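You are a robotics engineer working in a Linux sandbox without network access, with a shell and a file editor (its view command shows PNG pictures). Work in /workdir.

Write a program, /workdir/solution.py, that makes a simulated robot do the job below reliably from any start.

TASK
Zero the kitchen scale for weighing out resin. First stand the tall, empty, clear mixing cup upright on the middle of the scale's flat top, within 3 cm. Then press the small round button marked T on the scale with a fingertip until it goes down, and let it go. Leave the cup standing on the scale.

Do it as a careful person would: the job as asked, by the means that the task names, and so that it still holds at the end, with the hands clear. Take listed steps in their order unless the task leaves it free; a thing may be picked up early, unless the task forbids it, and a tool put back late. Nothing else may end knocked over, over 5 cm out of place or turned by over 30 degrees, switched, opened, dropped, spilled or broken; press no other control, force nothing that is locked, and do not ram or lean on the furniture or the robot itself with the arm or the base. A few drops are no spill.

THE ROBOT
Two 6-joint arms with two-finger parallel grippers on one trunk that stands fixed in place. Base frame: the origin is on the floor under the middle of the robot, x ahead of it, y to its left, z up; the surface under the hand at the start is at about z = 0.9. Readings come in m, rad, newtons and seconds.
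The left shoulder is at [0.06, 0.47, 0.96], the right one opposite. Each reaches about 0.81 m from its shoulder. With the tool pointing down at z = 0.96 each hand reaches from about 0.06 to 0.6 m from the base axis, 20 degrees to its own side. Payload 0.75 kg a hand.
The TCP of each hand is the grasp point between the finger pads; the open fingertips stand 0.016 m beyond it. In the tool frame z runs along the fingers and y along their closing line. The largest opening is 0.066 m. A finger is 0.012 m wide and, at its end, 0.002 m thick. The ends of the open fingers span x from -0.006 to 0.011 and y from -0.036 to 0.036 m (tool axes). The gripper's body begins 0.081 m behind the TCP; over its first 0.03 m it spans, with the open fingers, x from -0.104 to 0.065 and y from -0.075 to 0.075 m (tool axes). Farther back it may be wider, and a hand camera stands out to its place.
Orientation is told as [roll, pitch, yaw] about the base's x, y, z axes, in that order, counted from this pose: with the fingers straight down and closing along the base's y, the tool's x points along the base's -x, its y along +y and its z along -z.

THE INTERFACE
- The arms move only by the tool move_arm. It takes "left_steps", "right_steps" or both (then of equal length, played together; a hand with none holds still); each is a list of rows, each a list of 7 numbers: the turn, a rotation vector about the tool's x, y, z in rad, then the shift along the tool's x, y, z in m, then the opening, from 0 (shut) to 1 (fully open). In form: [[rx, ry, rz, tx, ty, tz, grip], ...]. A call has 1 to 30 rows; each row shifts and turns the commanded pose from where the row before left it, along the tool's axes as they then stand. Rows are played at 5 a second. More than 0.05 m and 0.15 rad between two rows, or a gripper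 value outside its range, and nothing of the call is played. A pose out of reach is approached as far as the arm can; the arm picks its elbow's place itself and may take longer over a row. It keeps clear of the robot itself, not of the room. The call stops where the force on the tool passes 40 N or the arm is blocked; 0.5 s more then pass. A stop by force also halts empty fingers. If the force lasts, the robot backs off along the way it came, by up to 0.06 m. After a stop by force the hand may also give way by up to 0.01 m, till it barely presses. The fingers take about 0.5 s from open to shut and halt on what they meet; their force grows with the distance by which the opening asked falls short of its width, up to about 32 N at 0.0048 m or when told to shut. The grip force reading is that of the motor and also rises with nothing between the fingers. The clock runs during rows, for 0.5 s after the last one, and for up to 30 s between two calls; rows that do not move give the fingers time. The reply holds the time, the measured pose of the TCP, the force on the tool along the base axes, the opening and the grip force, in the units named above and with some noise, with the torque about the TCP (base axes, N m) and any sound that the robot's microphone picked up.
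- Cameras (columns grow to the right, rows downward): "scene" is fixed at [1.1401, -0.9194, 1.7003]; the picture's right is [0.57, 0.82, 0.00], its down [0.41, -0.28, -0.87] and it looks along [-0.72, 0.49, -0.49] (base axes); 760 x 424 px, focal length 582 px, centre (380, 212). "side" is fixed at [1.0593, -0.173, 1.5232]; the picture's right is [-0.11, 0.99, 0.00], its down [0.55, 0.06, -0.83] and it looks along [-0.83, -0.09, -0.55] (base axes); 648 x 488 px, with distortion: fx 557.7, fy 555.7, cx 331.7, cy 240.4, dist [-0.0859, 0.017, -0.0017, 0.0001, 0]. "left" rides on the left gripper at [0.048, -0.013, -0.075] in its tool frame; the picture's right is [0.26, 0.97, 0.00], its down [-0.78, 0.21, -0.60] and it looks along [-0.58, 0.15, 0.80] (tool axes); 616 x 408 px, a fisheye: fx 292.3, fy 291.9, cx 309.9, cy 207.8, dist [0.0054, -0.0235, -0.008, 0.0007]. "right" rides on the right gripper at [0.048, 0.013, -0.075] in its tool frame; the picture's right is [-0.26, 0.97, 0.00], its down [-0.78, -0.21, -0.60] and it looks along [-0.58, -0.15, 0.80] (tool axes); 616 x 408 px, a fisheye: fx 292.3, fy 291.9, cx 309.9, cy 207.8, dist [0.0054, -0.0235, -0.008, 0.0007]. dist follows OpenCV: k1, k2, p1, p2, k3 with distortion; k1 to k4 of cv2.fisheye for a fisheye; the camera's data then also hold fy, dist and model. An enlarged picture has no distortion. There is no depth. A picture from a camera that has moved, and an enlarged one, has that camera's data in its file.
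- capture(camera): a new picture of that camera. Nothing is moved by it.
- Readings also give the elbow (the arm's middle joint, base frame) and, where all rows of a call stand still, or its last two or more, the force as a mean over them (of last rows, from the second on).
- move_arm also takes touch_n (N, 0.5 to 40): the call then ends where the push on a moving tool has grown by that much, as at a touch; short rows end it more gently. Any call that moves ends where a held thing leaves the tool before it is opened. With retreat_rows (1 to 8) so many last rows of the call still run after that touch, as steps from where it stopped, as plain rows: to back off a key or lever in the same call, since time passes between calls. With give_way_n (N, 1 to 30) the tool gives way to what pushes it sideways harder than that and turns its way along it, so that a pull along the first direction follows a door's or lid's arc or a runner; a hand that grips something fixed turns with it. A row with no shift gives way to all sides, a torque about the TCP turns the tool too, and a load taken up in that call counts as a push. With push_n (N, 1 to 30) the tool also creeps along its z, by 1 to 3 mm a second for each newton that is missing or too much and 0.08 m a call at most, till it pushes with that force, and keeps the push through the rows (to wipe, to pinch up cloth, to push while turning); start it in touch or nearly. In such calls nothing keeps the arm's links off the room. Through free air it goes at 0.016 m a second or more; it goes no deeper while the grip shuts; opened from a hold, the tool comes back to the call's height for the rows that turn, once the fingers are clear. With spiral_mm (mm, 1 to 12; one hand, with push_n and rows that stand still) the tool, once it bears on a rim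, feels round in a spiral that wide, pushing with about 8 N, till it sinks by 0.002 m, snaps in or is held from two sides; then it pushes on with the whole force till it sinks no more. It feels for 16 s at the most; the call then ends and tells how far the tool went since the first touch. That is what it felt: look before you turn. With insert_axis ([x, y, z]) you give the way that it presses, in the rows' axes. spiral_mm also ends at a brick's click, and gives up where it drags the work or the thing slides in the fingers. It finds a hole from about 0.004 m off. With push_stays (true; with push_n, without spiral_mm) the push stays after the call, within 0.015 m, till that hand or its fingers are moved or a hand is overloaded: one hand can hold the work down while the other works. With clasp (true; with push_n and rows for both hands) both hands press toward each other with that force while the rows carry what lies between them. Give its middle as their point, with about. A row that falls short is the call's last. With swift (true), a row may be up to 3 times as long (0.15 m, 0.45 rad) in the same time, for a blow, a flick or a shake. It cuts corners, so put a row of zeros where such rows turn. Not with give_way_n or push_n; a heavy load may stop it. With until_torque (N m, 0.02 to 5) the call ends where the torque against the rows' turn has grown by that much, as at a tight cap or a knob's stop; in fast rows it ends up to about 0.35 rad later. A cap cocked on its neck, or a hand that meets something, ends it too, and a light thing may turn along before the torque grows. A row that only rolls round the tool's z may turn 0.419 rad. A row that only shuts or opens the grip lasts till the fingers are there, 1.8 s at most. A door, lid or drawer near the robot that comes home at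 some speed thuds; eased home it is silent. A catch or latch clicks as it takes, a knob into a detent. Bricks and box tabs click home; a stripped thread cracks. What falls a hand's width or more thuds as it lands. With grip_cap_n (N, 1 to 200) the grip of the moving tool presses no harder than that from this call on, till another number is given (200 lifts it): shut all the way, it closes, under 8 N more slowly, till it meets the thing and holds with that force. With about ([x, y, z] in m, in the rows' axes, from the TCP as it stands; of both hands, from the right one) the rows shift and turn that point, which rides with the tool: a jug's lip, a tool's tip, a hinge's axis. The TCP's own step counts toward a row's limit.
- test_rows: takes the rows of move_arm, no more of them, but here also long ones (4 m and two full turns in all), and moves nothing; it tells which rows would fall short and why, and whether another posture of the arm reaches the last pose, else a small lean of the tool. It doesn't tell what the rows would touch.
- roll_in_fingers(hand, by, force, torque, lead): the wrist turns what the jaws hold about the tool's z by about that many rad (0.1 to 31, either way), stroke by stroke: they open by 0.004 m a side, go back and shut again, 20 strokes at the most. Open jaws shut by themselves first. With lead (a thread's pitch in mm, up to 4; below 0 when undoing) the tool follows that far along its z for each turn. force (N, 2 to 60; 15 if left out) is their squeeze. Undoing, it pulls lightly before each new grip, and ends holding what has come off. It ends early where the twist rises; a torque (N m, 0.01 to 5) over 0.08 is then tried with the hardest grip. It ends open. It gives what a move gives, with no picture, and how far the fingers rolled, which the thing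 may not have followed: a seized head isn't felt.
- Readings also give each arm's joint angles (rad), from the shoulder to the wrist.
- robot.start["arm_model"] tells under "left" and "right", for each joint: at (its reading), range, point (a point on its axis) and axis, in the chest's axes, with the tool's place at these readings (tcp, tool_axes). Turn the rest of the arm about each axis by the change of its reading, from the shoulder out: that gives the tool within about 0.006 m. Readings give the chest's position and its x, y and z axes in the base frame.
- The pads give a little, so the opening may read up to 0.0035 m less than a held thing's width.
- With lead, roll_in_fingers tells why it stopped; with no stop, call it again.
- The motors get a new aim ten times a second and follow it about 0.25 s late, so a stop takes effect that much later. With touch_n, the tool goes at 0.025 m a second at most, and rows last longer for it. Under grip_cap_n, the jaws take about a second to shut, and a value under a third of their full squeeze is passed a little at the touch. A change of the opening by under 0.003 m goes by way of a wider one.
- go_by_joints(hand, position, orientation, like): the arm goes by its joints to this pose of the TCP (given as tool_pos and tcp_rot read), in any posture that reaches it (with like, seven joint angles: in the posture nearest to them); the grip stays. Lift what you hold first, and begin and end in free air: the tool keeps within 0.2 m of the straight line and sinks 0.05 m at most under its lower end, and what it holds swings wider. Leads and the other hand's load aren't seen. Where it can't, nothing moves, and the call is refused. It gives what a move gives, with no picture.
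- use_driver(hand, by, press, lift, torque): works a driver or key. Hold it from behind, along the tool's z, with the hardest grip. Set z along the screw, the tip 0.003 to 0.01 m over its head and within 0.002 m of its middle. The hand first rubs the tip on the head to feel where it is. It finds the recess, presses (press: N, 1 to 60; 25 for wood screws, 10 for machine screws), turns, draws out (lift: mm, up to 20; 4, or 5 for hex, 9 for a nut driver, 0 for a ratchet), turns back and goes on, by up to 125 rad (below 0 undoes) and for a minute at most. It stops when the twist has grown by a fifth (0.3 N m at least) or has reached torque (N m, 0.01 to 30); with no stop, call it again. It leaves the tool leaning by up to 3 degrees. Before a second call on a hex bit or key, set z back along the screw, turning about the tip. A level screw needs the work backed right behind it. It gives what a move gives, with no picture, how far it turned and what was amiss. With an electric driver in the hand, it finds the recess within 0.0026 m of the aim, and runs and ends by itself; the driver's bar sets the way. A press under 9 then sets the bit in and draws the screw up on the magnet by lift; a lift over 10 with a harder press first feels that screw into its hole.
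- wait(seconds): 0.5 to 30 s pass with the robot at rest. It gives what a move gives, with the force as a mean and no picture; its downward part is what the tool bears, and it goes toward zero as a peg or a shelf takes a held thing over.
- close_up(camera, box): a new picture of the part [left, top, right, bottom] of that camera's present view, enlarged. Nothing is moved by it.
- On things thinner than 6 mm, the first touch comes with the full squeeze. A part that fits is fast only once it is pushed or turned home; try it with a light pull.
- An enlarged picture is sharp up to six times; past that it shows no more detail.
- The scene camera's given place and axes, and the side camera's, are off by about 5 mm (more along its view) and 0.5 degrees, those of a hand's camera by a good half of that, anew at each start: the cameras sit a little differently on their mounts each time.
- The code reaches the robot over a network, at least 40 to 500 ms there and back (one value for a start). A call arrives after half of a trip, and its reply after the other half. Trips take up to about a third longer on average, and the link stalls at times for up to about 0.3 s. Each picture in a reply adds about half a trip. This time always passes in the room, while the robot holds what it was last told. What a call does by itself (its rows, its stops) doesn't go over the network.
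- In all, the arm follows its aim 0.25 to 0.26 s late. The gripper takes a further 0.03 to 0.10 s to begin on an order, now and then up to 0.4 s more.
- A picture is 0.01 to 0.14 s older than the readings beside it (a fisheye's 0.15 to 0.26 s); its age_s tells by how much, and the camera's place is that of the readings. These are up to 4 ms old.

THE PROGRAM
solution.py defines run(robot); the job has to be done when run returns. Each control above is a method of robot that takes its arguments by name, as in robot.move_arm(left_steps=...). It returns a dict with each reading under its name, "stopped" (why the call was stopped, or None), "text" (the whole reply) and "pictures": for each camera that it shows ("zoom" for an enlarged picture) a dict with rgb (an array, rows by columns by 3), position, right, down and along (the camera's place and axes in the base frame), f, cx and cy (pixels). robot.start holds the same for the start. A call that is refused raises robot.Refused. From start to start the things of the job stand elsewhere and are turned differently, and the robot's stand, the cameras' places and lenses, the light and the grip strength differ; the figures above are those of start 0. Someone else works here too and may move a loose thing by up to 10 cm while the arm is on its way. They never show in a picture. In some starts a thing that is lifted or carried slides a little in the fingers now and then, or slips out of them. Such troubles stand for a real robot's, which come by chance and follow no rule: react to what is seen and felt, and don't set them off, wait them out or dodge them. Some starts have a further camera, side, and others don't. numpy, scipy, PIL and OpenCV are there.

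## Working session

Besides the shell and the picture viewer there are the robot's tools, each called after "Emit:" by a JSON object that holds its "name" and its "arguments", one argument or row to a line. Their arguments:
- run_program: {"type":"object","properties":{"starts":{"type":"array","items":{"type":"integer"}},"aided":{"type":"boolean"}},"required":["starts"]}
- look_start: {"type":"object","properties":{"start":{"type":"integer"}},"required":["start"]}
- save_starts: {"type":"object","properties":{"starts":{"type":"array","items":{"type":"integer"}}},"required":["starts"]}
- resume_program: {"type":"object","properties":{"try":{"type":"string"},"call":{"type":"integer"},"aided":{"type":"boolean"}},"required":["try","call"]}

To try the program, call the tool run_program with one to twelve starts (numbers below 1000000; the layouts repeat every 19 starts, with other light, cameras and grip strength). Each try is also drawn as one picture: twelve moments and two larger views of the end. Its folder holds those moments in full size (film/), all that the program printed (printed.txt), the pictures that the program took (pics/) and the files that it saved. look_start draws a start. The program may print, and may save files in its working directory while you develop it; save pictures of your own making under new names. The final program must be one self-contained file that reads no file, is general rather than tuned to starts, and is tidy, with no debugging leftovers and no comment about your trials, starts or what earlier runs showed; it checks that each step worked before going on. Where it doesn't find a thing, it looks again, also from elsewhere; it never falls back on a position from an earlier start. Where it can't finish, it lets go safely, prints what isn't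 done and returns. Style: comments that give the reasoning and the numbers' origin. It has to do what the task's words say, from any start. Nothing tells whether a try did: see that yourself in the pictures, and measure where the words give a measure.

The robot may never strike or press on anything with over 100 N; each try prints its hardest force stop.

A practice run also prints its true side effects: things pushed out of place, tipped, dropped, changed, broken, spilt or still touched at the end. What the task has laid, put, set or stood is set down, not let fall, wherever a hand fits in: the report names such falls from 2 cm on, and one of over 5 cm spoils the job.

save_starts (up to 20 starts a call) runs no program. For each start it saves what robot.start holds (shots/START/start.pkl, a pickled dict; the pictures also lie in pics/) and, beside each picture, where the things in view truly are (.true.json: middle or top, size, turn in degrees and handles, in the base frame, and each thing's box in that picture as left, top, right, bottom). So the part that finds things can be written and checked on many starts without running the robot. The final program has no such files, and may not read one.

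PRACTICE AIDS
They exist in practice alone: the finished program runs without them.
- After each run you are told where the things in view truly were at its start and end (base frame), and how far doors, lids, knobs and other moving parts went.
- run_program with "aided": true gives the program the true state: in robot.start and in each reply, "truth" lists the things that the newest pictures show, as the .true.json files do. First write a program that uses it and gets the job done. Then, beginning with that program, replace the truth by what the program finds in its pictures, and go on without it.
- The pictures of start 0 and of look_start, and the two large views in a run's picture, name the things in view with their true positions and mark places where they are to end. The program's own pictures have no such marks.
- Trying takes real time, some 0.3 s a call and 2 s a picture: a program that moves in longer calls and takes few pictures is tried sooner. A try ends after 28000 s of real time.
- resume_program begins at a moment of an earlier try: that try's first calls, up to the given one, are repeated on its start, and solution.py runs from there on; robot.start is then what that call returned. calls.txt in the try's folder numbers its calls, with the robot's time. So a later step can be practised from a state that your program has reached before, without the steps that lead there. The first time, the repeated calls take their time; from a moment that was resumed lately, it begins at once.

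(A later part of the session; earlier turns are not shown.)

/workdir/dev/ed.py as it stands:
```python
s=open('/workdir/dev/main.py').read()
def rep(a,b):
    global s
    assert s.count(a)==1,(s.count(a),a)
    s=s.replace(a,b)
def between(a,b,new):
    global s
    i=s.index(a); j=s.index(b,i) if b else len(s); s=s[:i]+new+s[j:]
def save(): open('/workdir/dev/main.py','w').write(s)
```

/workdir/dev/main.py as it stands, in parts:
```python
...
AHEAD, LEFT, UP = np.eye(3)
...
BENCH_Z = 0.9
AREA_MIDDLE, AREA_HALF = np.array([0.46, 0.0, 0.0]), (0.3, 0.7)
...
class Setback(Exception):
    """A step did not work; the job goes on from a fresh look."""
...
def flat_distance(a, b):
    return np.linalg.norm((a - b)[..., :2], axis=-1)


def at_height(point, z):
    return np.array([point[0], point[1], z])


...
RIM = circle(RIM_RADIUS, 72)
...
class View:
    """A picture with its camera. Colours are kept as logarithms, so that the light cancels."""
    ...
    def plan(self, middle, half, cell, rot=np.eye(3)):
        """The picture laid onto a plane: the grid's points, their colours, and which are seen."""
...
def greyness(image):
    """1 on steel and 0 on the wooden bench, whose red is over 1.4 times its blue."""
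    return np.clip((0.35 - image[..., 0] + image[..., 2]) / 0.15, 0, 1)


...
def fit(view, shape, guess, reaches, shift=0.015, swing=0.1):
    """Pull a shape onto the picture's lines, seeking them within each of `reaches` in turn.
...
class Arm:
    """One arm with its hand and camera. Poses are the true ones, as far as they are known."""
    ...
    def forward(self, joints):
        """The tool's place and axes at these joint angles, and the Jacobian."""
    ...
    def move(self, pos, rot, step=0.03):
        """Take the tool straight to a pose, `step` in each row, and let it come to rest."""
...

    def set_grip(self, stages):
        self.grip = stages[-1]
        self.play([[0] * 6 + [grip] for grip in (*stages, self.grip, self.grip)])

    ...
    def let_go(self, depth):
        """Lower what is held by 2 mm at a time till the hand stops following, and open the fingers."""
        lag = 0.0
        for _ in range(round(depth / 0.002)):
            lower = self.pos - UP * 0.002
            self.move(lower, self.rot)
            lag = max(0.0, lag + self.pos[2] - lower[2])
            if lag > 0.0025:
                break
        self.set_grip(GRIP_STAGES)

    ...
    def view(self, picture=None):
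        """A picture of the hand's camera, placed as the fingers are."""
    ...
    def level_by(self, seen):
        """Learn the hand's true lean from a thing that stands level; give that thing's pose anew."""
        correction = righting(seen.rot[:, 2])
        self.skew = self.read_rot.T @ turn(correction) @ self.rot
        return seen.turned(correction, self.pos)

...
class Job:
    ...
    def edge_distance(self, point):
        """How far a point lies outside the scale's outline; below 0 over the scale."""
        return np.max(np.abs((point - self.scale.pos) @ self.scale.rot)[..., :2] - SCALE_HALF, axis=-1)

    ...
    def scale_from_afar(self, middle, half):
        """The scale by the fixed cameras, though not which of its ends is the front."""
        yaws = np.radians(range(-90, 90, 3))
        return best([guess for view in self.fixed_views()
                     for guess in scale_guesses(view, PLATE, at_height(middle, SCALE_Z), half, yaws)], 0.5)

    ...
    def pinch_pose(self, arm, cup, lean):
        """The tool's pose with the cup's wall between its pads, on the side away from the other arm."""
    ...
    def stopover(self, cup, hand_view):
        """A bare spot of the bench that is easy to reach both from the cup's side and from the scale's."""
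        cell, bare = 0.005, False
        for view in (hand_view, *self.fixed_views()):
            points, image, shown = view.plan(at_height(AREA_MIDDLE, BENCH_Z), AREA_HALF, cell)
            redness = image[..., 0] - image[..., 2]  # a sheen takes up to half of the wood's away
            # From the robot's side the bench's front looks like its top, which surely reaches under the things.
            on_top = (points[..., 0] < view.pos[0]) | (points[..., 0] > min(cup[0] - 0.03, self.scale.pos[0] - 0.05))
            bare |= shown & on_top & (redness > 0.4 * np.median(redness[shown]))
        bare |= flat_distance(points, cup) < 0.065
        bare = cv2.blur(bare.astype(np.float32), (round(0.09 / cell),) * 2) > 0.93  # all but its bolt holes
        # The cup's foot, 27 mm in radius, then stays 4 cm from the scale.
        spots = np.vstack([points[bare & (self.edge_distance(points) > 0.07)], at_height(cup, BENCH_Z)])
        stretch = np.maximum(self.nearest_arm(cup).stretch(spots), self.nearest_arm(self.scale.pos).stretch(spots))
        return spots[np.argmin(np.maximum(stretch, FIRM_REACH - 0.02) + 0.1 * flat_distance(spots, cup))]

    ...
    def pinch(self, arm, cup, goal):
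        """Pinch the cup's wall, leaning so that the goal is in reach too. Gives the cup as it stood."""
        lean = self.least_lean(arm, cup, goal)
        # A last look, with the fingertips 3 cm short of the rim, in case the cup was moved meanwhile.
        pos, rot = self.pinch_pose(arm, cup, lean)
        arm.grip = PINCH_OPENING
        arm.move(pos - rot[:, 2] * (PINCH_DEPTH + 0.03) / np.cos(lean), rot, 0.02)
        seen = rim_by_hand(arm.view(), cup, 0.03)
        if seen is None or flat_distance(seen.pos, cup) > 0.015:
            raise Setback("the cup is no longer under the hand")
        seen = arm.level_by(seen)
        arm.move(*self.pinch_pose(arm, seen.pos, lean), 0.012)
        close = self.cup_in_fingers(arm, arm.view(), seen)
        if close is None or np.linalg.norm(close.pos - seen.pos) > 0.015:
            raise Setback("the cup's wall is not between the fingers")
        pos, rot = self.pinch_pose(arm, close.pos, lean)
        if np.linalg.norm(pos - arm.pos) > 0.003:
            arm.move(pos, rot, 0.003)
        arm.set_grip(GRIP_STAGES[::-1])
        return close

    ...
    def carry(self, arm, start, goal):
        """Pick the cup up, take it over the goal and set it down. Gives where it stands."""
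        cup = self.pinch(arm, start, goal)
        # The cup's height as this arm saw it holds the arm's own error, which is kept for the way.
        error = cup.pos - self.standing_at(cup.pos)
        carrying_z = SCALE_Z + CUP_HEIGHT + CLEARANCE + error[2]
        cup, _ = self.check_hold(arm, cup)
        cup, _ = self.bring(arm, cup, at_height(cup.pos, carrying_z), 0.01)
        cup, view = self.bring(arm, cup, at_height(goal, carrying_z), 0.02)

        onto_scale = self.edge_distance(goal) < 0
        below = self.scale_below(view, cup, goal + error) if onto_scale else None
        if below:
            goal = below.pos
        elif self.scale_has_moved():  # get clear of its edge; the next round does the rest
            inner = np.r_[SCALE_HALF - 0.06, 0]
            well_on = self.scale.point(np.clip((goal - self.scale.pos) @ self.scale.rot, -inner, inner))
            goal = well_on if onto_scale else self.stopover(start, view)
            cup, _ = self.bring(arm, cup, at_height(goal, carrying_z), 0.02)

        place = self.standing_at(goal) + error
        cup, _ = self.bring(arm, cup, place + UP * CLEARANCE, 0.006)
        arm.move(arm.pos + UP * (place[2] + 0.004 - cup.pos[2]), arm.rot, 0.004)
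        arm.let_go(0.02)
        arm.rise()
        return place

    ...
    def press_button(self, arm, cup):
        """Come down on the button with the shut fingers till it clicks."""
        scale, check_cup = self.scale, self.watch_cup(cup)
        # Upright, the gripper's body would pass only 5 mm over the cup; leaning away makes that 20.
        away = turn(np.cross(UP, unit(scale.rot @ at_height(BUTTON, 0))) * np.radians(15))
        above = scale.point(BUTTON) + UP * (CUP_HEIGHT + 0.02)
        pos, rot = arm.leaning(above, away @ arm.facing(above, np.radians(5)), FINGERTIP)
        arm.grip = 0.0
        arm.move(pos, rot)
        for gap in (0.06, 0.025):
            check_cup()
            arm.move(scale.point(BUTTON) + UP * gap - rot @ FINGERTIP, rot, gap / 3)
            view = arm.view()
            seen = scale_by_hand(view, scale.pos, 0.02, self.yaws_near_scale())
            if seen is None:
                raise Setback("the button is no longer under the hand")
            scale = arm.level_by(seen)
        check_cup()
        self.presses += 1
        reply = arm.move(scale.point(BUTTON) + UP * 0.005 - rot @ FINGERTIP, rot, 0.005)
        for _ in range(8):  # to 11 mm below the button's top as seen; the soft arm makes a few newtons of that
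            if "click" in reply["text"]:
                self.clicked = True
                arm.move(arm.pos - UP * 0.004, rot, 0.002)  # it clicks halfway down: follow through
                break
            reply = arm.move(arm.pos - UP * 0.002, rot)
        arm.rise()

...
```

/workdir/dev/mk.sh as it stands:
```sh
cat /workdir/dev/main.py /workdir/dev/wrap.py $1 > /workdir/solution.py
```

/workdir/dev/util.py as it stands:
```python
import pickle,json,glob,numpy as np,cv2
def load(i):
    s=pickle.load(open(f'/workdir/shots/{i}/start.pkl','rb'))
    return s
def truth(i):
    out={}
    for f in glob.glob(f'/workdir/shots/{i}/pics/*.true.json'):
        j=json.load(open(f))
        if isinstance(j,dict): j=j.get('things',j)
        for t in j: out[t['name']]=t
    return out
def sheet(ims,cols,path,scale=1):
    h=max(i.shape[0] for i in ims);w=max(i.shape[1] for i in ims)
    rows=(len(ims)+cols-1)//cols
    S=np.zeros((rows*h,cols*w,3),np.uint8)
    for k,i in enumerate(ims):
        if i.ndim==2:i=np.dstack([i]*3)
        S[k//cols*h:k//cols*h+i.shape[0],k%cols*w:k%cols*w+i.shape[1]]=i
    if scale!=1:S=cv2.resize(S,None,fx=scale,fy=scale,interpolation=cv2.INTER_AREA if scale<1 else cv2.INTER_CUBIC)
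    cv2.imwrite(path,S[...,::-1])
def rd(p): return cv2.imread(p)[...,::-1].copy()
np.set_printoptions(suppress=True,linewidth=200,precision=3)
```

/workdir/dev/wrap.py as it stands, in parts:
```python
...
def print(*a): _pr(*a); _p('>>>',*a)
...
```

View /workdir/dev/a.png

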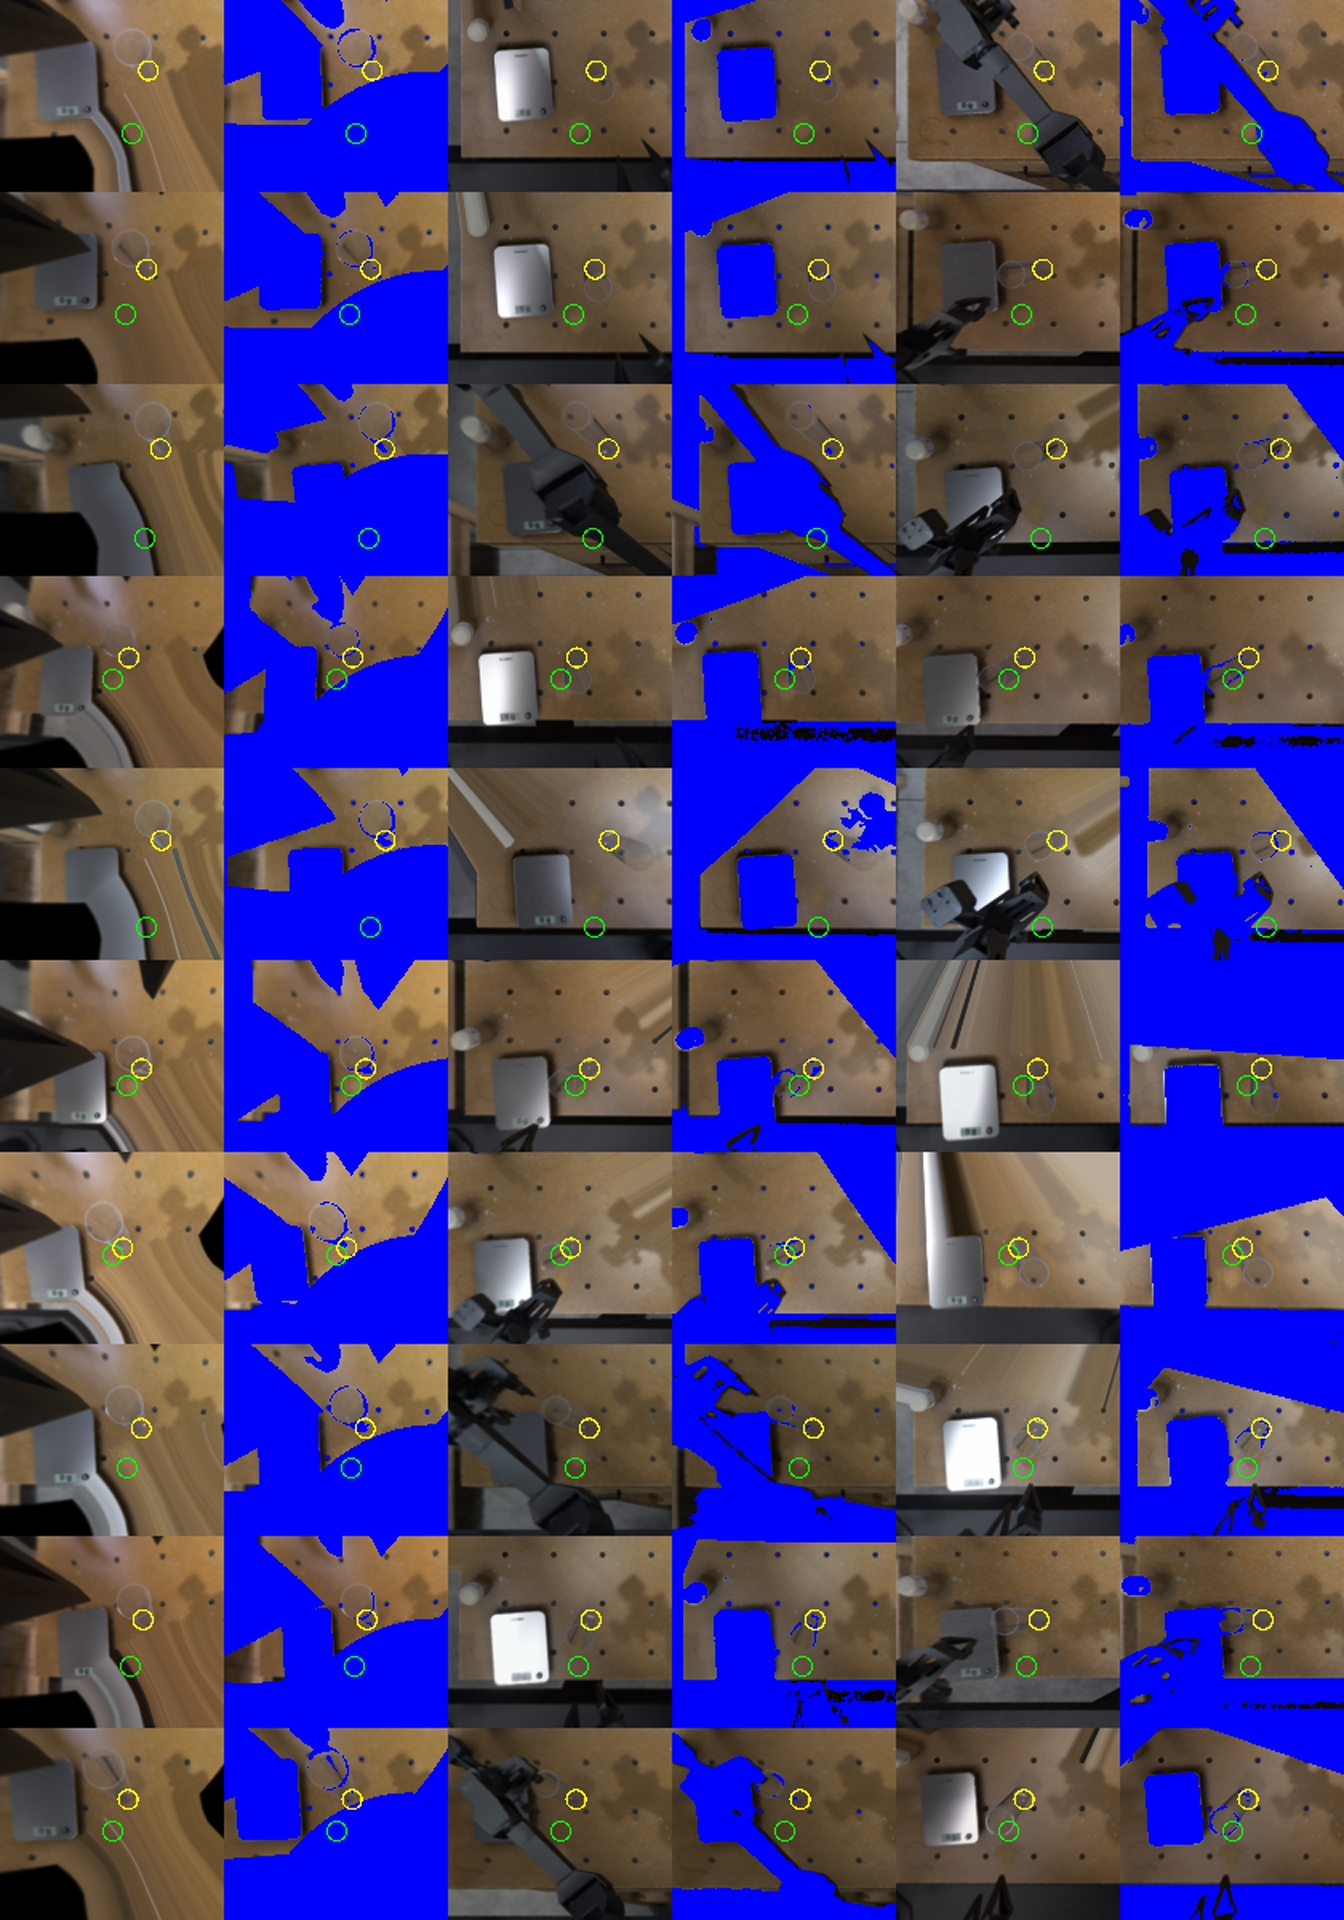

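```bash
cd /workdir/dev && cat > red.py <<'EOF'
from util import *; from main import *
import json
# redness / brightness of bench vs. the strip in front of the bench, in all saved starts
for s in range(0,59):
    try: st=pickle.load(open(f'/workdir/shots/{s}/start.pkl','rb'))
    except Exception: continue
    out=[]
    for cam in ('side','scene'):
        v=View(st['pictures'][cam]); p,im,sh=v.plan(at_height(AREA_MIDDLE,BENCH_Z),AREA_HALF,0.005)
        red=im[...,0]-im[...,2]; R=np.exp(im[...,0])-15
        b=sh&(p[...,0]>.34)&(p[...,0]<.46)&(p[...,1]<0)&(p[...,1]>-.12)
        f=sh&(p[...,0]<.26)&(p[...,1]<.05)&(p[...,1]>-.2)
        out.append(f"{cam} bench {np.percentile(red[b],20):.2f} {np.median(red[b]):.2f} R {np.percentile(R[b],20):3.0f} | front {np.percentile(red[f],90) if f.any() else 0:5.2f} R {np.median(R[f]) if f.any() else 0:3.0f} x{v.pos[0]:.1f}")
    print(s,' || '.join(out))
EOF
python red.py
```

```text
0 side bench 0.30 0.43 R  80 | front  0.07 R  34 x1.1 || scene bench 0.24 0.34 R  74 | front  0.01 R  60 x1.1
1 side bench 0.30 0.33 R 107 | front  0.20 R  44 x1.0 || scene bench 0.47 0.49 R  89 | front  0.44 R  76 x-0.1
2 side bench 0.52 0.54 R  93 | front  0.29 R  37 x0.9 || scene bench 0.35 0.40 R 106 | front  0.28 R  60 x0.8
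3 side bench 0.29 0.43 R  83 | front  0.05 R  32 x1.0 || scene bench 0.31 0.44 R  52 | front  0.40 R  78 x-0.2
4 side bench 0.12 0.46 R 111 | front  0.41 R  61 x0.6 || scene bench 0.20 0.29 R  98 | front  0.16 R  74 x0.8
5 side bench 0.50 0.54 R  93 | front  0.48 R  58 x-0.2 || scene bench 0.33 0.44 R  70 | front -0.02 R  24 x1.0
6 side bench 0.18 0.24 R  62 | front  0.14 R  57 x0.8 || scene bench 0.07 0.27 R  91 | front -0.14 R  40 x0.9
7 side bench 0.26 0.37 R  88 | front  0.24 R  53 x0.8 || scene bench 0.33 0.51 R  98 | front  0.40 R  41 x0.7
8 side bench 0.44 0.49 R  89 | front  0.28 R  45 x0.7 || scene bench 0.29 0.33 R 106 | front  0.20 R  42 x0.9
9 side bench 0.47 0.51 R  65 | front  0.38 R  64 x-0.0 || scene bench 0.33 0.39 R  76 | front  0.09 R  30 x0.9
10 side bench 0.51 0.57 R  82 | front  0.46 R  78 x-0.3 || scene bench 0.23 0.28 R  95 | front -0.04 R  46 x1.1
11 side bench 0.38 0.41 R  85 | front  0.23 R  37 x0.9 || scene bench 0.42 0.46 R  81 | front  0.05 R  25 x1.0
12 side bench 0.46 0.48 R  89 | front  0.30 R  36 x1.0 || scene bench 0.54 0.59 R  86 | front  0.45 R  75 x-0.0
13 side bench 0.25 0.53 R  67 | front  0.50 R  69 x-0.3 || scene bench 0.28 0.40 R  85 | front  0.26 R  33 x0.7
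14 side bench 0.21 0.30 R  82 | front  0.22 R  45 x0.9 || scene bench 0.34 0.55 R  86 | front  0.48 R  88 x-0.0
15 side bench 0.03 0.55 R  35 | front  0.04 R  26 x0.3 || scene bench 0.30 0.35 R 114 | front  0.14 R  52 x0.8
16 side bench 0.47 0.49 R  88 | front  0.01 R  30 x1.0 || scene bench 0.50 0.53 R 100 | front  0.48 R  79 x-0.0
17 side bench 0.19 0.24 R 100 | front  0.25 R  64 x0.9 || scene bench 0.18 0.36 R  92 | front -0.07 R  39 x0.8
18 side bench 0.32 0.42 R  96 | front  0.27 R  47 x0.7 || scene bench 0.40 0.46 R  81 | front  0.42 R  74 x-0.1
19 side bench 0.22 0.29 R  72 | front  0.06 R  40 x0.7 || scene bench 0.00 0.49 R  52 | front  0.23 R  33 x0.6
20 side bench 0.25 0.31 R  90 | front -0.01 R  38 x1.2 || scene bench 0.48 0.50 R 103 | front  0.20 R  61 x0.8
21 side bench 0.43 0.46 R  83 | front  0.23 R  30 x1.0 || scene bench 0.51 0.54 R  80 | front  0.23 R  46 x0.7
22 side bench 0.41 0.49 R  35 | front  0.40 R  76 x-0.1 || scene bench 0.25 0.29 R  81 | front  0.16 R  50 x0.8
23 side bench 0.15 0.34 R  76 | front  0.09 R  38 x0.8 || scene bench 0.11 0.27 R  70 | front  0.25 R  62 x0.7
24 side bench 0.27 0.49 R  88 | front  0.13 R  31 x1.0 || scene bench 0.28 0.33 R 102 | front  0.15 R  51 x1.0
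25 side bench -0.11 0.29 R  84 | front  0.20 R  38 x0.8 || scene bench 0.22 0.28 R  77 | front  0.16 R  59 x0.7
26 side bench 0.19 0.26 R  93 | front  0.13 R  61 x0.8 || scene bench 0.20 0.41 R  87 | front  0.29 R  35 x0.9
27 side bench 0.28 0.32 R 120 | front  0.20 R  71 x0.7 || scene bench 0.21 0.35 R 115 | front -0.07 R  46 x0.9
28 side bench 0.45 0.48 R  77 | front -0.06 R  79 x0.1 || scene bench 0.15 0.20 R 112 | front  0.06 R  57 x1.0
29 side bench 0.25 0.32 R  85 | front  0.10 R  34 x1.0 || scene bench 0.44 0.47 R  88 | front  0.12 R  51 x0.6
30 side bench 0.46 0.51 R  77 | front  0.37 R  78 x0.1 || scene bench 0.27 0.29 R  96 | front -0.01 R  39 x1.1
31 side bench 0.37 0.41 R 103 | front  0.10 R  49 x0.9 || scene bench 0.43 0.45 R 101 | front  0.21 R  37 x0.8
32 side bench 0.35 0.53 R  74 | front  0.46 R  67 x-0.2 || scene bench 0.18 0.27 R  80 | front  0.17 R  49 x0.8
33 side bench 0.47 0.53 R  78 | front  0.42 R  77 x-0.3 || scene bench 0.17 0.28 R  76 | front  0.21 R  54 x0.7
34 side bench 0.57 0.60 R  81 | front  0.09 R  61 x0.3 || scene bench 0.27 0.34 R  98 | front  0.02 R  50 x1.0
35 side bench 0.34 0.40 R 121 | front  0.33 R  66 x1.1 || scene bench 0.57 0.60 R 108 | front  0.45 R  43 x-0.1
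36 side bench 0.41 0.50 R  95 | front  0.49 R  86 x-0.2 || scene bench 0.21 0.30 R  78 | front -0.04 R  34 x1.2
37 side bench 0.15 0.28 R  93 | front  0.19 R  37 x0.8 || scene bench 0.32 0.44 R  81 | front  0.38 R  81 x-0.1
38 side bench 0.24 0.48 R  83 | front  0.20 R  33 x0.8 || scene bench 0.34 0.41 R  59 | front  0.13 R  64 x0.8
39 side bench 0.49 0.52 R  92 | front  0.39 R  77 x0.1 || scene bench 0.31 0.35 R  97 | front  0.22 R  37 x1.0
40 side bench 0.51 0.56 R  93 | front  0.21 R  32 x0.0 || scene bench 0.33 0.43 R 101 | front  0.50 R  39 x1.1
41 side bench 0.08 0.56 R  68 | front  0.23 R  42 x0.9 || scene bench 0.31 0.39 R  79 | front  0.23 R  33 x0.7
42 side bench 0.17 0.32 R  87 | front  0.16 R  42 x0.8 || scene bench 0.04 0.47 R  83 | front  0.30 R  42 x0.6
43 side bench 0.27 0.35 R  97 | front -0.05 R  36 x1.4 || scene bench 0.26 0.44 R  86 | front -0.04 R  31 x1.0
44 side bench 0.20 0.51 R  72 | front  0.28 R  38 x0.7 || scene bench 0.22 0.28 R  99 | front -0.02 R  45 x0.9
45 side bench 0.28 0.44 R  91 | front  0.28 R  55 x0.4 || scene bench 0.18 0.35 R  91 | front  0.18 R  38 x0.8
46 side bench 0.52 0.58 R 106 | front  0.48 R  86 x-0.1 || scene bench 0.23 0.27 R 111 | front  0.16 R  48 x0.8
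47 side bench 0.40 0.45 R  90 | front  0.15 R  51 x0.8 || scene bench 0.34 0.45 R  95 | front  0.09 R  36 x1.0
48 side bench 0.51 0.54 R  88 | front  0.44 R  82 x-0.2 || scene bench 0.25 0.28 R 101 | front  0.13 R  53 x0.9
49 side bench 0.45 0.48 R 106 | front  0.36 R  35 x1.0 || scene bench 0.57 0.62 R 109 | front  0.37 R  53 x0.8
50 side bench 0.52 0.55 R 109 | front  0.46 R  86 x0.0 || scene bench 0.49 0.51 R  79 | front  0.05 R  27 x1.0
51 side bench 0.23 0.32 R  86 | front  0.01 R  33 x1.1 || scene bench 0.51 0.58 R 103 | front  0.55 R  92 x-0.3
52 side bench 0.33 0.44 R 100 | front  0.29 R  45 x1.0 || scene bench 0.30 0.43 R  80 | front  0.29 R  55 x0.8
53 side bench 0.22 0.24 R 137 | front -0.01 R  65 x1.5 || scene bench 0.30 0.33 R 124 | front -0.08 R  51 x1.2
54 side bench 0.56 0.61 R  89 | front  0.12 R  36 x0.4 || scene bench 0.28 0.32 R 108 | front  0.14 R  51 x0.9
55 side bench 0.47 0.59 R  74 | front  0.48 R  65 x-0.1 || scene bench 0.50 0.58 R  87 | front  0.47 R  69 x-0.1
56 side bench 0.25 0.40 R  77 | front  0.17 R  27 x0.9 || scene bench 0.38 0.41 R  74 | front  0.34 R  60 x0.0
57 side bench 0.54 0.60 R  54 | front  0.45 R  97 x0.1 || scene bench 0.43 0.47 R  92 | front  0.30 R  60 x0.7
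58 side bench 0.22 0.25 R 105 | front  0.23 R  45 x1.0 || scene bench 0.46 0.48 R  76 | front  0.18 R  28 x0.9
```

```bash
cd /workdir/dev && cat > ed6.py <<'EOF'
from ed import *
between('''            redness = image[..., 0] - image[..., 2]  # a sheen''','''        bare |= flat_distance(points, cup) < 0.065''','''            red, blue = image[..., 0], image[..., 2]
            wood = shown & (red - blue > 0.12)  # even under a sheen
            # The top surely reaches under the things. Nearer to the robot, only clear and bright wood
            # counts, seen from beyond: from the robot's side the bench's front looks like its top.
            sure = points[..., 0] > min(cup[0] - 0.03, self.scale.pos[0] - 0.05)
            bright = red > np.ma.median(np.ma.array(red, mask=~(wood & sure))) - 0.35
            bare |= wood & (sure | (points[..., 0] < view.pos[0]) & (greyness(image) < 0.8) & bright)
''')
rep('''bright = red > np.ma.median(np.ma.array(red, mask=~(wood & sure))) - 0.35''','''bright = red > np.median(np.r_[red[wood & sure], red.max()]) - 0.35''')
save()
EOF
python ed6.py
cat > red2.py <<'EOF'
from util import *; from main import *
import json
ims=[]
class R:
    Refused=Exception
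for s in range(0,59):
    st=pickle.load(open(f'/workdir/shots/{s}/start.pkl','rb')); r=R(); r.start=st
    T={}
    for f in glob.glob(f'/workdir/shots/{s}/pics/*.true.json'):
        j=json.load(open(f)); j=j if isinstance(j,list) else j.get('things',j)
        for t in j: T[t['name']]=t
    job=Job(r); job.fixed_views=lambda: list(job.fixed_cameras.values())
    job.scale=job.scale_from_afar(AREA_MIDDLE,AREA_HALF)
    if job.scale is None: print(s,'noscale'); continue
    cup=np.array(T['mixing cup']['centre']); cup[2]=.994
    spot=job.stopover(cup,job.fixed_cameras['scene'])
    v=max(job.fixed_cameras.values(),key=lambda v:v.pos[0]-abs(v.pos[1])*.2)
    p,im,sh=v.plan(at_height(AREA_MIDDLE,BENCH_Z),(.3,.3),0.005)
    rgb=(np.exp(im)-15).clip(0,255).astype(np.uint8)
    rgb[abs(flat_distance(p,spot)-.027)<.003]=(0,255,0); rgb[abs(flat_distance(p,cup)-.027)<.003]=(255,255,0)
    ims.append(rgb[::-1,::-1].copy())
sheet(ims,10,'a.png',1.3)
EOF
python red2.py
```

```text
(no output)
```

View /workdir/dev/a.png

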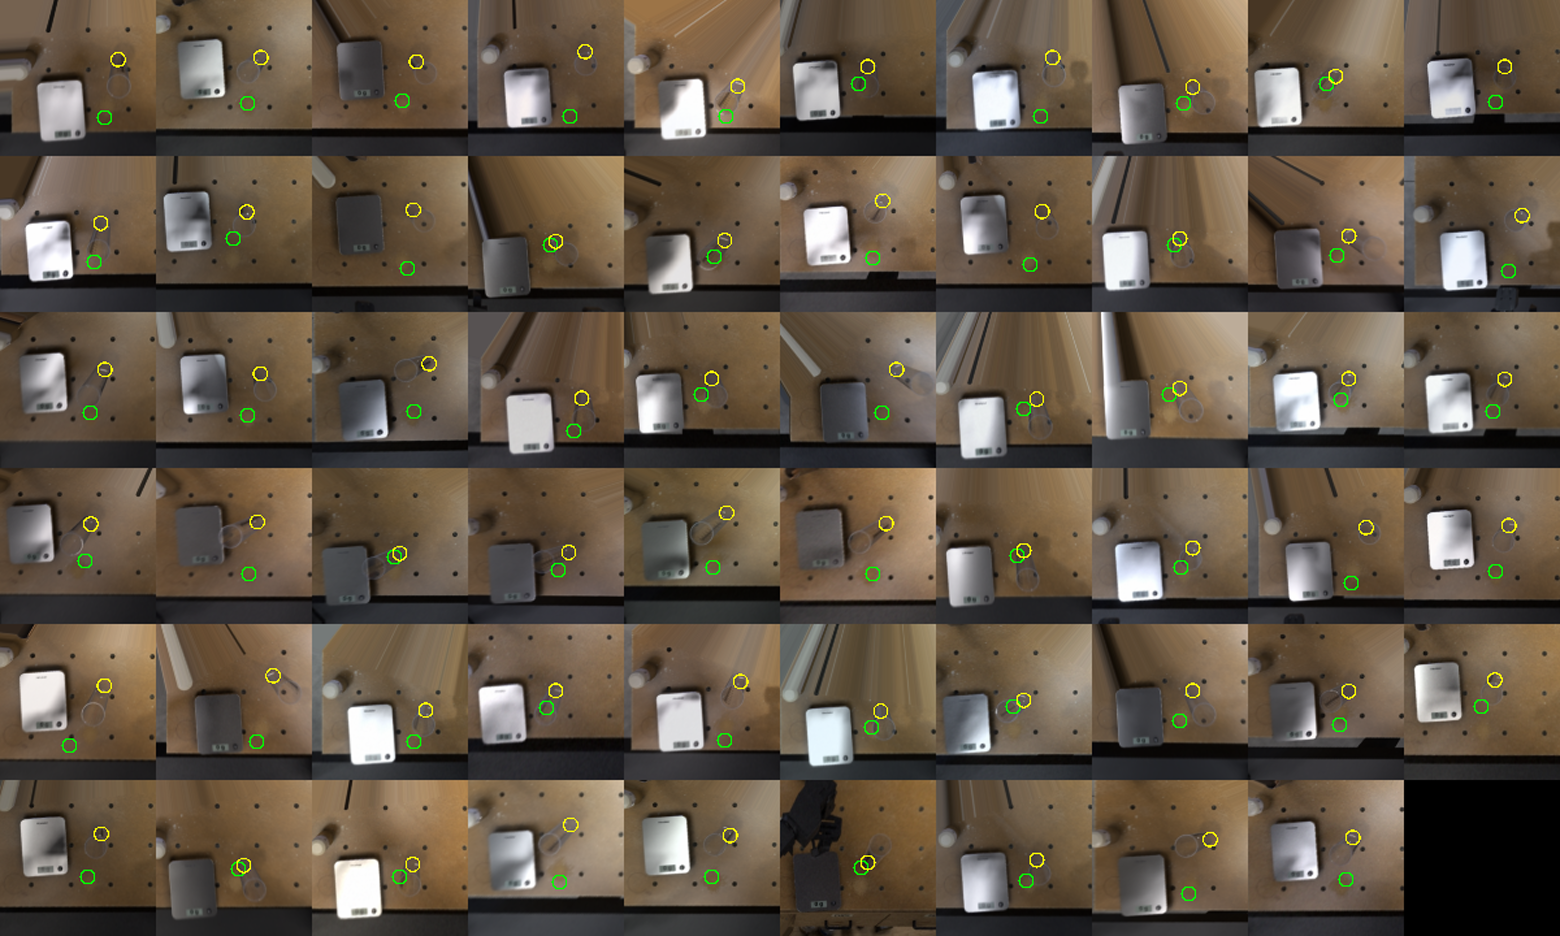

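```bash
cd /workdir/dev && cat > ed7.py <<'EOF'
from ed import *
rep('''        seen = arm.level_by(seen)
        arm.move(*self.pinch_pose(arm, seen.pos, lean), 0.012)
''','''        again = fit(arm.view(), RIM, seen, (0.003, 0.0015))
        if again.support < 0.5 or flat_distance(again.pos, seen.pos) > 0.003:
            raise Setback("the cup is moving")
        seen = arm.level_by(again)
        arm.move(*self.pinch_pose(arm, seen.pos, lean), 0.012)
''')
rep('''    def set_grip(self, stages):''','''    def lower(self, by, step=0.004):
        """Go straight down, with no new aim for the tool's axes."""
        return self.move(self.pos - UP * by, self.forward(self.aim)[1] @ self.skew, step)

    def set_grip(self, stages):''')
rep('''            lower = self.pos - UP * 0.002
            self.move(lower, self.rot)
            lag = max(0.0, lag + self.pos[2] - lower[2])
''','''            wanted = self.pos[2] - 0.002
            self.lower(0.002)
            lag = max(0.0, lag + self.pos[2] - wanted)
''')
rep('''arm.move(arm.pos + UP * (place[2] + 0.004 - cup.pos[2]), arm.rot, 0.004)''','''arm.lower(cup.pos[2] - place[2] - 0.004)''')
rep('''arm.move(arm.pos - UP * 0.004, rot, 0.002)''','''arm.lower(0.004, 0.002)''')
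rep('''reply = arm.move(arm.pos - UP * 0.002, rot)''','''reply = arm.lower(0.002)''')
save()
EOF
python ed7.py
cat > inj.py <<'EOF'

# ---- fault injection: let the cup go during the first long carry, at a share chosen by the start's noise; no side camera
_stroke=Arm.stroke; _state={'done':False}
def _st(self,pos,rot,step):
    if self.holding and not _state['done'] and flat_distance(pos,self.pos)>0.1 and _state['job'].edge_distance(pos)<0.0:
        _state['done']=True
        share=np.random.default_rng(int(abs(pos[0])*1e7)).uniform(0.1,0.8)
        play=self.play
        def p2(rows):
            rows=np.array(rows); k=int(share*(len(rows)-2)); rows[k:k+2,6]=0.25; print('inject at',round(share,2)); return play(np.vstack([rows,rows[-1:],rows[-1:]]))
        self.play=p2
        try: return _stroke(self,pos,rot,step)
        finally: del self.play
    return _stroke(self,pos,rot,step)
Arm.stroke=_st
_init=Job.__init__
def _i(self,robot):
    _init(self,robot); _state['job']=self; self.fixed_cameras.pop('side',None)
Job.__init__=_i
EOF
sh mk.sh inj.py
```

```text
(no output)
```

Emit:
{"name": "run_program", "arguments": {
  "starts": [32,33,35,37,40,51],
  "aided": true
}}

```text
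start 32: the program ran to its end; ended at 683 s after 356 calls; force stops 0; side effects: spare cup tipped; spare cup is still touched; spare cup was dropped, not set down; picture: runs/015_start32/film.png
truly, at the start (base frame, m): mixing cup middle [0.429, -0.04, 0.947], turned -90.0 degrees; kitchen scale pan top [0.367, 0.161, 0.918], turned -86.0 degrees; kitchen scale tare button middle [0.267, 0.099, 0.919], slid to -0.0 (shut 0.0, open 0.002); kitchen scale middle [0.349, 0.16, 0.909], turned -86.0 degrees; dial middle [0.529, 0.29, 0.948], turned to 0.0 degrees (shut 0.0, open 355.0); kitchen timer middle [0.529, 0.29, 0.917], turned -75.0 degrees; tools drawer middle [0.463, -0.756, 0.746], slid to 0.0 (shut 0.0, open 0.33); putty plug middle [0.729, -0.795, 1.007], turned -90.0 degrees; cups drawer middle [0.464, 0.034, 0.746], slid to 0.0 (shut 0.0, open 0.33); vase middle [0.729, -0.795, 0.96], turned -90.0 degrees
truly, at the end (base frame, m): mixing cup middle [-0.016, 0.314, 0.865], turned -90.0 degrees; kitchen scale pan top [0.367, 0.161, 0.918], turned -86.0 degrees; kitchen scale tare button middle [0.267, 0.099, 0.919], slid to -0.0 (shut 0.0, open 0.002); dial middle [0.529, 0.29, 0.948], turned to 0.0 degrees (shut 0.0, open 355.0); kitchen timer middle [0.529, 0.29, 0.917], turned -75.0 degrees; kitchen scale middle [0.349, 0.16, 0.909], turned -86.0 degrees; tape drawer middle [0.463, -0.361, 0.746], slid to 0.0 (shut 0.0, open 0.33)
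truly, parts that move: kitchen scale tare button slides from 0 (shut) to 2 (open) mm: -0 at the start, -0 to -0 on the way, -0 at the end; dial turns from 0 (shut) to 355 (open) degrees: 0 at the start, 0 to 0 on the way, 0 at the end; tools drawer slides from 0 (shut) to 330 (open) mm: 0 at the start, 0 to 0 on the way, 0 at the end; cups drawer slides from 0 (shut) to 330 (open) mm: 0 at the start, 0 to 0 on the way, 0 at the end; tape drawer slides from 0 (shut) to 330 (open) mm: 0 at the start, 0 to 0 on the way, 0 at the end
inject at 0.61
Looking again: the cup is not in the fingers.
Looking again: no standing cup is to be seen.
Looking again: no standing cup is to be seen.
Looking again: no standing cup is to be seen.
Looking again: no standing cup is to be seen.
Looking again: no standing cup is to be seen.
Looking again: no standing cup is to be seen.
Looking again: no standing cup is to be seen.
Looking again: no standing cup is to be seen.
Looking again: no standing cup is to be seen.
Looking again: no standing cup is to be seen.
Looking again: no standing cup is to be seen.
Not done: the cup does not stand on the middle of the scale, and the scale is not zeroed with it.

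start 33: the program ran to its end; ended at 661 s after 361 calls; force stops 0; side effects: spare cup tipped; picture: runs/015_start33/film.png
truly, at the start (base frame, m): mixing cup middle [0.433, -0.09, 0.947], turned -90.0 degrees; kitchen scale pan top [0.371, 0.111, 0.918], turned -86.0 degrees; kitchen scale tare button middle [0.271, 0.049, 0.919], slid to -0.0 (shut 0.0, open 0.002); kitchen scale middle [0.353, 0.11, 0.909], turned -86.0 degrees; dial middle [0.533, 0.24, 0.948], turned to 0.0 degrees (shut 0.0, open 355.0); kitchen timer middle [0.533, 0.24, 0.917], turned -75.0 degrees; tools drawer middle [0.464, -0.806, 0.746], slid to 0.0 (shut 0.0, open 0.33); putty plug middle [0.73, -0.844, 1.007], turned -90.0 degrees; vase middle [0.73, -0.844, 0.96], turned -90.0 degrees; cups drawer middle [0.464, -0.016, 0.746], slid to 0.0 (shut 0.0, open 0.33)
truly, at the end (base frame, m): mixing cup middle [0.465, -0.252, 0.932], turned 50.0 degrees; kitchen scale pan top [0.371, 0.111, 0.918], turned -86.0 degrees; kitchen scale tare button middle [0.271, 0.049, 0.919], slid to -0.0 (shut 0.0, open 0.002); dial middle [0.533, 0.24, 0.948], turned to 0.0 degrees (shut 0.0, open 355.0); kitchen timer middle [0.533, 0.24, 0.917], turned -75.0 degrees; tape drawer middle [0.464, -0.411, 0.746], slid to 0.0 (shut 0.0, open 0.33); kitchen scale middle [0.353, 0.11, 0.909], turned -86.0 degrees
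truly, parts that move: kitchen scale tare button slides from 0 (shut) to 2 (open) mm: -0 at the start, -0 to -0 on the way, -0 at the end; dial turns from 0 (shut) to 355 (open) degrees: 0 at the start, 0 to 0 on the way, 0 at the end; tools drawer slides from 0 (shut) to 330 (open) mm: 0 at the start, 0 to 0 on the way, 0 at the end; cups drawer slides from 0 (shut) to 330 (open) mm: 0 at the start, 0 to 0 on the way, 0 at the end; tape drawer slides from 0 (shut) to 330 (open) mm: 0 at the start, 0 to 0 on the way, 0 at the end
inject at 0.19
Looking again: the cup is not in the fingers.
Looking again: no standing cup is to be seen.
Looking again: the cup is no longer under the hand.
Looking again: no standing cup is to be seen.
Looking again: no standing cup is to be seen.
Looking again: no standing cup is to be seen.
Looking again: no standing cup is to be seen.
Looking again: no standing cup is to be seen.
Looking again: no standing cup is to be seen.
Looking again: no standing cup is to be seen.
Looking again: no standing cup is to be seen.
Looking again: no standing cup is to be seen.
Not done: the cup does not stand on the middle of the scale, and the scale is not zeroed with it.

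start 35: the program ran to its end; ended at 155 s after 105 calls; force stops 0; side effects: none; picture: runs/015_start35/film.png
truly, at the start (base frame, m): mixing cup middle [0.544, -0.111, 0.947], turned 68.0 degrees; kitchen scale pan top [0.52, 0.111, 0.918], turned -86.0 degrees; kitchen scale tare button middle [0.42, 0.049, 0.919], slid to -0.0 (shut 0.0, open 0.002); kitchen scale middle [0.502, 0.11, 0.909], turned -86.0 degrees; cups drawer middle [0.464, -0.016, 0.746], slid to 0.0 (shut 0.0, open 0.33)
truly, at the end (base frame, m): mixing cup middle [0.502, 0.111, 0.965], turned 77.0 degrees; kitchen scale pan top [0.52, 0.111, 0.918], turned -86.0 degrees; kitchen scale tare button middle [0.42, 0.049, 0.919], slid to -0.0 (shut 0.0, open 0.002); tape drawer middle [0.463, -0.411, 0.746], slid to 0.0 (shut 0.0, open 0.33)
truly, parts that move: kitchen scale tare button slides from 0 (shut) to 2 (open) mm: -0 at the start, -0 to 2 on the way, -0 at the end; cups drawer slides from 0 (shut) to 330 (open) mm: 0 at the start, 0 to 0 on the way, 0 at the end; tape drawer slides from 0 (shut) to 330 (open) mm: 0 at the start, 0 to 0 on the way, 0 at the end; dial turns from 0 (shut) to 355 (open) degrees: 0 at the start, 0 to 0 on the way, 0 at the end
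inject at 0.2
Looking again: the cup is not in the fingers.
Done: the cup stands 3 mm from the scale's middle, and the display reads 0 g.

start 37: the program ran to its end; ended at 117 s after 86 calls; force stops 0; side effects: none; picture: runs/015_start37/film.png
truly, at the start (base frame, m): mixing cup middle [0.45, -0.09, 0.947], turned -90.0 degrees; kitchen scale pan top [0.388, 0.111, 0.918], turned -86.0 degrees; kitchen scale tare button middle [0.288, 0.049, 0.919], slid to -0.0 (shut 0.0, open 0.002); kitchen scale middle [0.37, 0.11, 0.909], turned -86.0 degrees; dial middle [0.55, 0.24, 0.948], turned to 0.0 degrees (shut 0.0, open 355.0); kitchen timer middle [0.55, 0.24, 0.917], turned -75.0 degrees; tools drawer middle [0.463, -0.806, 0.746], slid to 0.0 (shut 0.0, open 0.33); cups drawer middle [0.464, -0.016, 0.746], slid to 0.0 (shut 0.0, open 0.33); putty plug middle [0.729, -0.845, 1.007], turned -90.0 degrees; vase middle [0.729, -0.845, 0.96], turned -90.0 degrees
truly, at the end (base frame, m): mixing cup middle [0.372, 0.108, 0.965], turned -86.0 degrees; kitchen scale pan top [0.388, 0.111, 0.918], turned -86.0 degrees; kitchen scale tare button middle [0.288, 0.049, 0.919], slid to -0.0 (shut 0.0, open 0.002); dial middle [0.55, 0.24, 0.948], turned to 0.0 degrees (shut 0.0, open 355.0); kitchen timer middle [0.55, 0.24, 0.917], turned -75.0 degrees; kitchen scale middle [0.37, 0.11, 0.909], turned -86.0 degrees; tape drawer middle [0.463, -0.411, 0.746], slid to 0.0 (shut 0.0, open 0.33)
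truly, parts that move: kitchen scale tare button slides from 0 (shut) to 2 (open) mm: -0 at the start, -0 to 2 on the way, -0 at the end; dial turns from 0 (shut) to 355 (open) degrees: 0 at the start, 0 to 0 on the way, 0 at the end; tools drawer slides from 0 (shut) to 330 (open) mm: 0 at the start, 0 to 0 on the way, 0 at the end; cups drawer slides from 0 (shut) to 330 (open) mm: 0 at the start, 0 to 0 on the way, 0 at the end; tape drawer slides from 0 (shut) to 330 (open) mm: 0 at the start, 0 to 0 on the way, 0 at the end
inject at 0.16
Done: the cup stands 2 mm from the scale's middle, and the display reads 0 g.

start 40: the program ran to its end; ended at 550 s after 325 calls; force stops 0; side effects: spare cup tipped; picture: runs/015_start40/film.png
truly, at the start (base frame, m): mixing cup middle [0.52, -0.104, 0.947], turned -149.0 degrees; kitchen scale pan top [0.511, 0.111, 0.918], turned -86.0 degrees; kitchen scale tare button middle [0.411, 0.049, 0.919], slid to -0.0 (shut 0.0, open 0.002); kitchen scale middle [0.493, 0.11, 0.909], turned -86.0 degrees; tools drawer middle [0.463, -0.806, 0.746], slid to 0.0 (shut 0.0, open 0.33); cups drawer middle [0.464, -0.016, 0.746], slid to 0.0 (shut 0.0, open 0.33); putty plug middle [0.729, -0.845, 1.007], turned -90.0 degrees; vase middle [0.729, -0.845, 0.96], turned -90.0 degrees
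truly, at the end (base frame, m): mixing cup middle [0.33, -0.073, 0.932], turned 8.0 degrees; kitchen scale pan top [0.511, 0.111, 0.918], turned -86.0 degrees; kitchen scale tare button middle [0.411, 0.049, 0.919], slid to -0.0 (shut 0.0, open 0.002); tape drawer middle [0.463, -0.411, 0.746], slid to 0.0 (shut 0.0, open 0.33)
truly, parts that move: kitchen scale tare button slides from 0 (shut) to 2 (open) mm: -0 at the start, -0 to -0 on the way, -0 at the end; tools drawer slides from 0 (shut) to 330 (open) mm: 0 at the start, 0 to 0 on the way, 0 at the end; cups drawer slides from 0 (shut) to 330 (open) mm: 0 at the start, 0 to 0 on the way, 0 at the end; tape drawer slides from 0 (shut) to 330 (open) mm: 0 at the start, 0 to 0 on the way, 0 at the end; dial turns from 0 (shut) to 355 (open) degrees: 0 at the start, 0 to 0 on the way, 0 at the end
inject at 0.46
Looking again: the cup is not in the fingers.
Looking again: the cup is not where it was.
Looking again: the cup is not where it was.
Looking again: the cup is not where it was.
Looking again: the cup is not where it was.
Looking again: the cup is not where it was.
Looking again: the cup is not where it was.
Looking again: the cup is not where it was.
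Looking again: the cup is not where it was.
Looking again: the cup is not where it was.
Looking again: the cup is not where it was.
Looking again: the cup is not where it was.
Not done: the cup does not stand on the middle of the scale, and the scale is not zeroed with it.

start 51: the program ran to its end; ended at 150 s after 95 calls; force stops 0; side effects: none; picture: runs/015_start51/film.png
truly, at the start (base frame, m): mixing cup middle [0.429, -0.04, 0.947], turned -90.0 degrees; kitchen scale pan top [0.367, 0.161, 0.918], turned -86.0 degrees; kitchen scale tare button middle [0.267, 0.099, 0.919], slid to -0.0 (shut 0.0, open 0.002); kitchen scale middle [0.349, 0.16, 0.909], turned -86.0 degrees; dial middle [0.529, 0.29, 0.948], turned to 0.0 degrees (shut 0.0, open 355.0); kitchen timer middle [0.529, 0.29, 0.917], turned -75.0 degrees; cups drawer middle [0.464, 0.034, 0.746], slid to 0.0 (shut 0.0, open 0.33)
truly, at the end (base frame, m): mixing cup middle [0.351, 0.159, 0.965], turned -83.0 degrees; kitchen scale pan top [0.367, 0.161, 0.918], turned -86.0 degrees; kitchen scale tare button middle [0.267, 0.099, 0.919], slid to -0.0 (shut 0.0, open 0.002); dial middle [0.529, 0.29, 0.948], turned to 0.0 degrees (shut 0.0, open 355.0); kitchen timer middle [0.529, 0.29, 0.917], turned -75.0 degrees; kitchen scale middle [0.349, 0.16, 0.909], turned -86.0 degrees; tape drawer middle [0.464, -0.361, 0.746], slid to 0.0 (shut 0.0, open 0.33)
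truly, parts that move: kitchen scale tare button slides from 0 (shut) to 2 (open) mm: -0 at the start, -0 to 2 on the way, -0 at the end; dial turns from 0 (shut) to 355 (open) degrees: 0 at the start, 0 to 0 on the way, 0 at the end; cups drawer slides from 0 (shut) to 330 (open) mm: 0 at the start, 0 to 0 on the way, 0 at the end; tape drawer slides from 0 (shut) to 330 (open) mm: 0 at the start, 0 to 0 on the way, 0 at the end
inject at 0.2
Looking again: the cup is not in the fingers.
Done: the cup stands 1 mm from the scale's middle, and the display reads 0 g.
```

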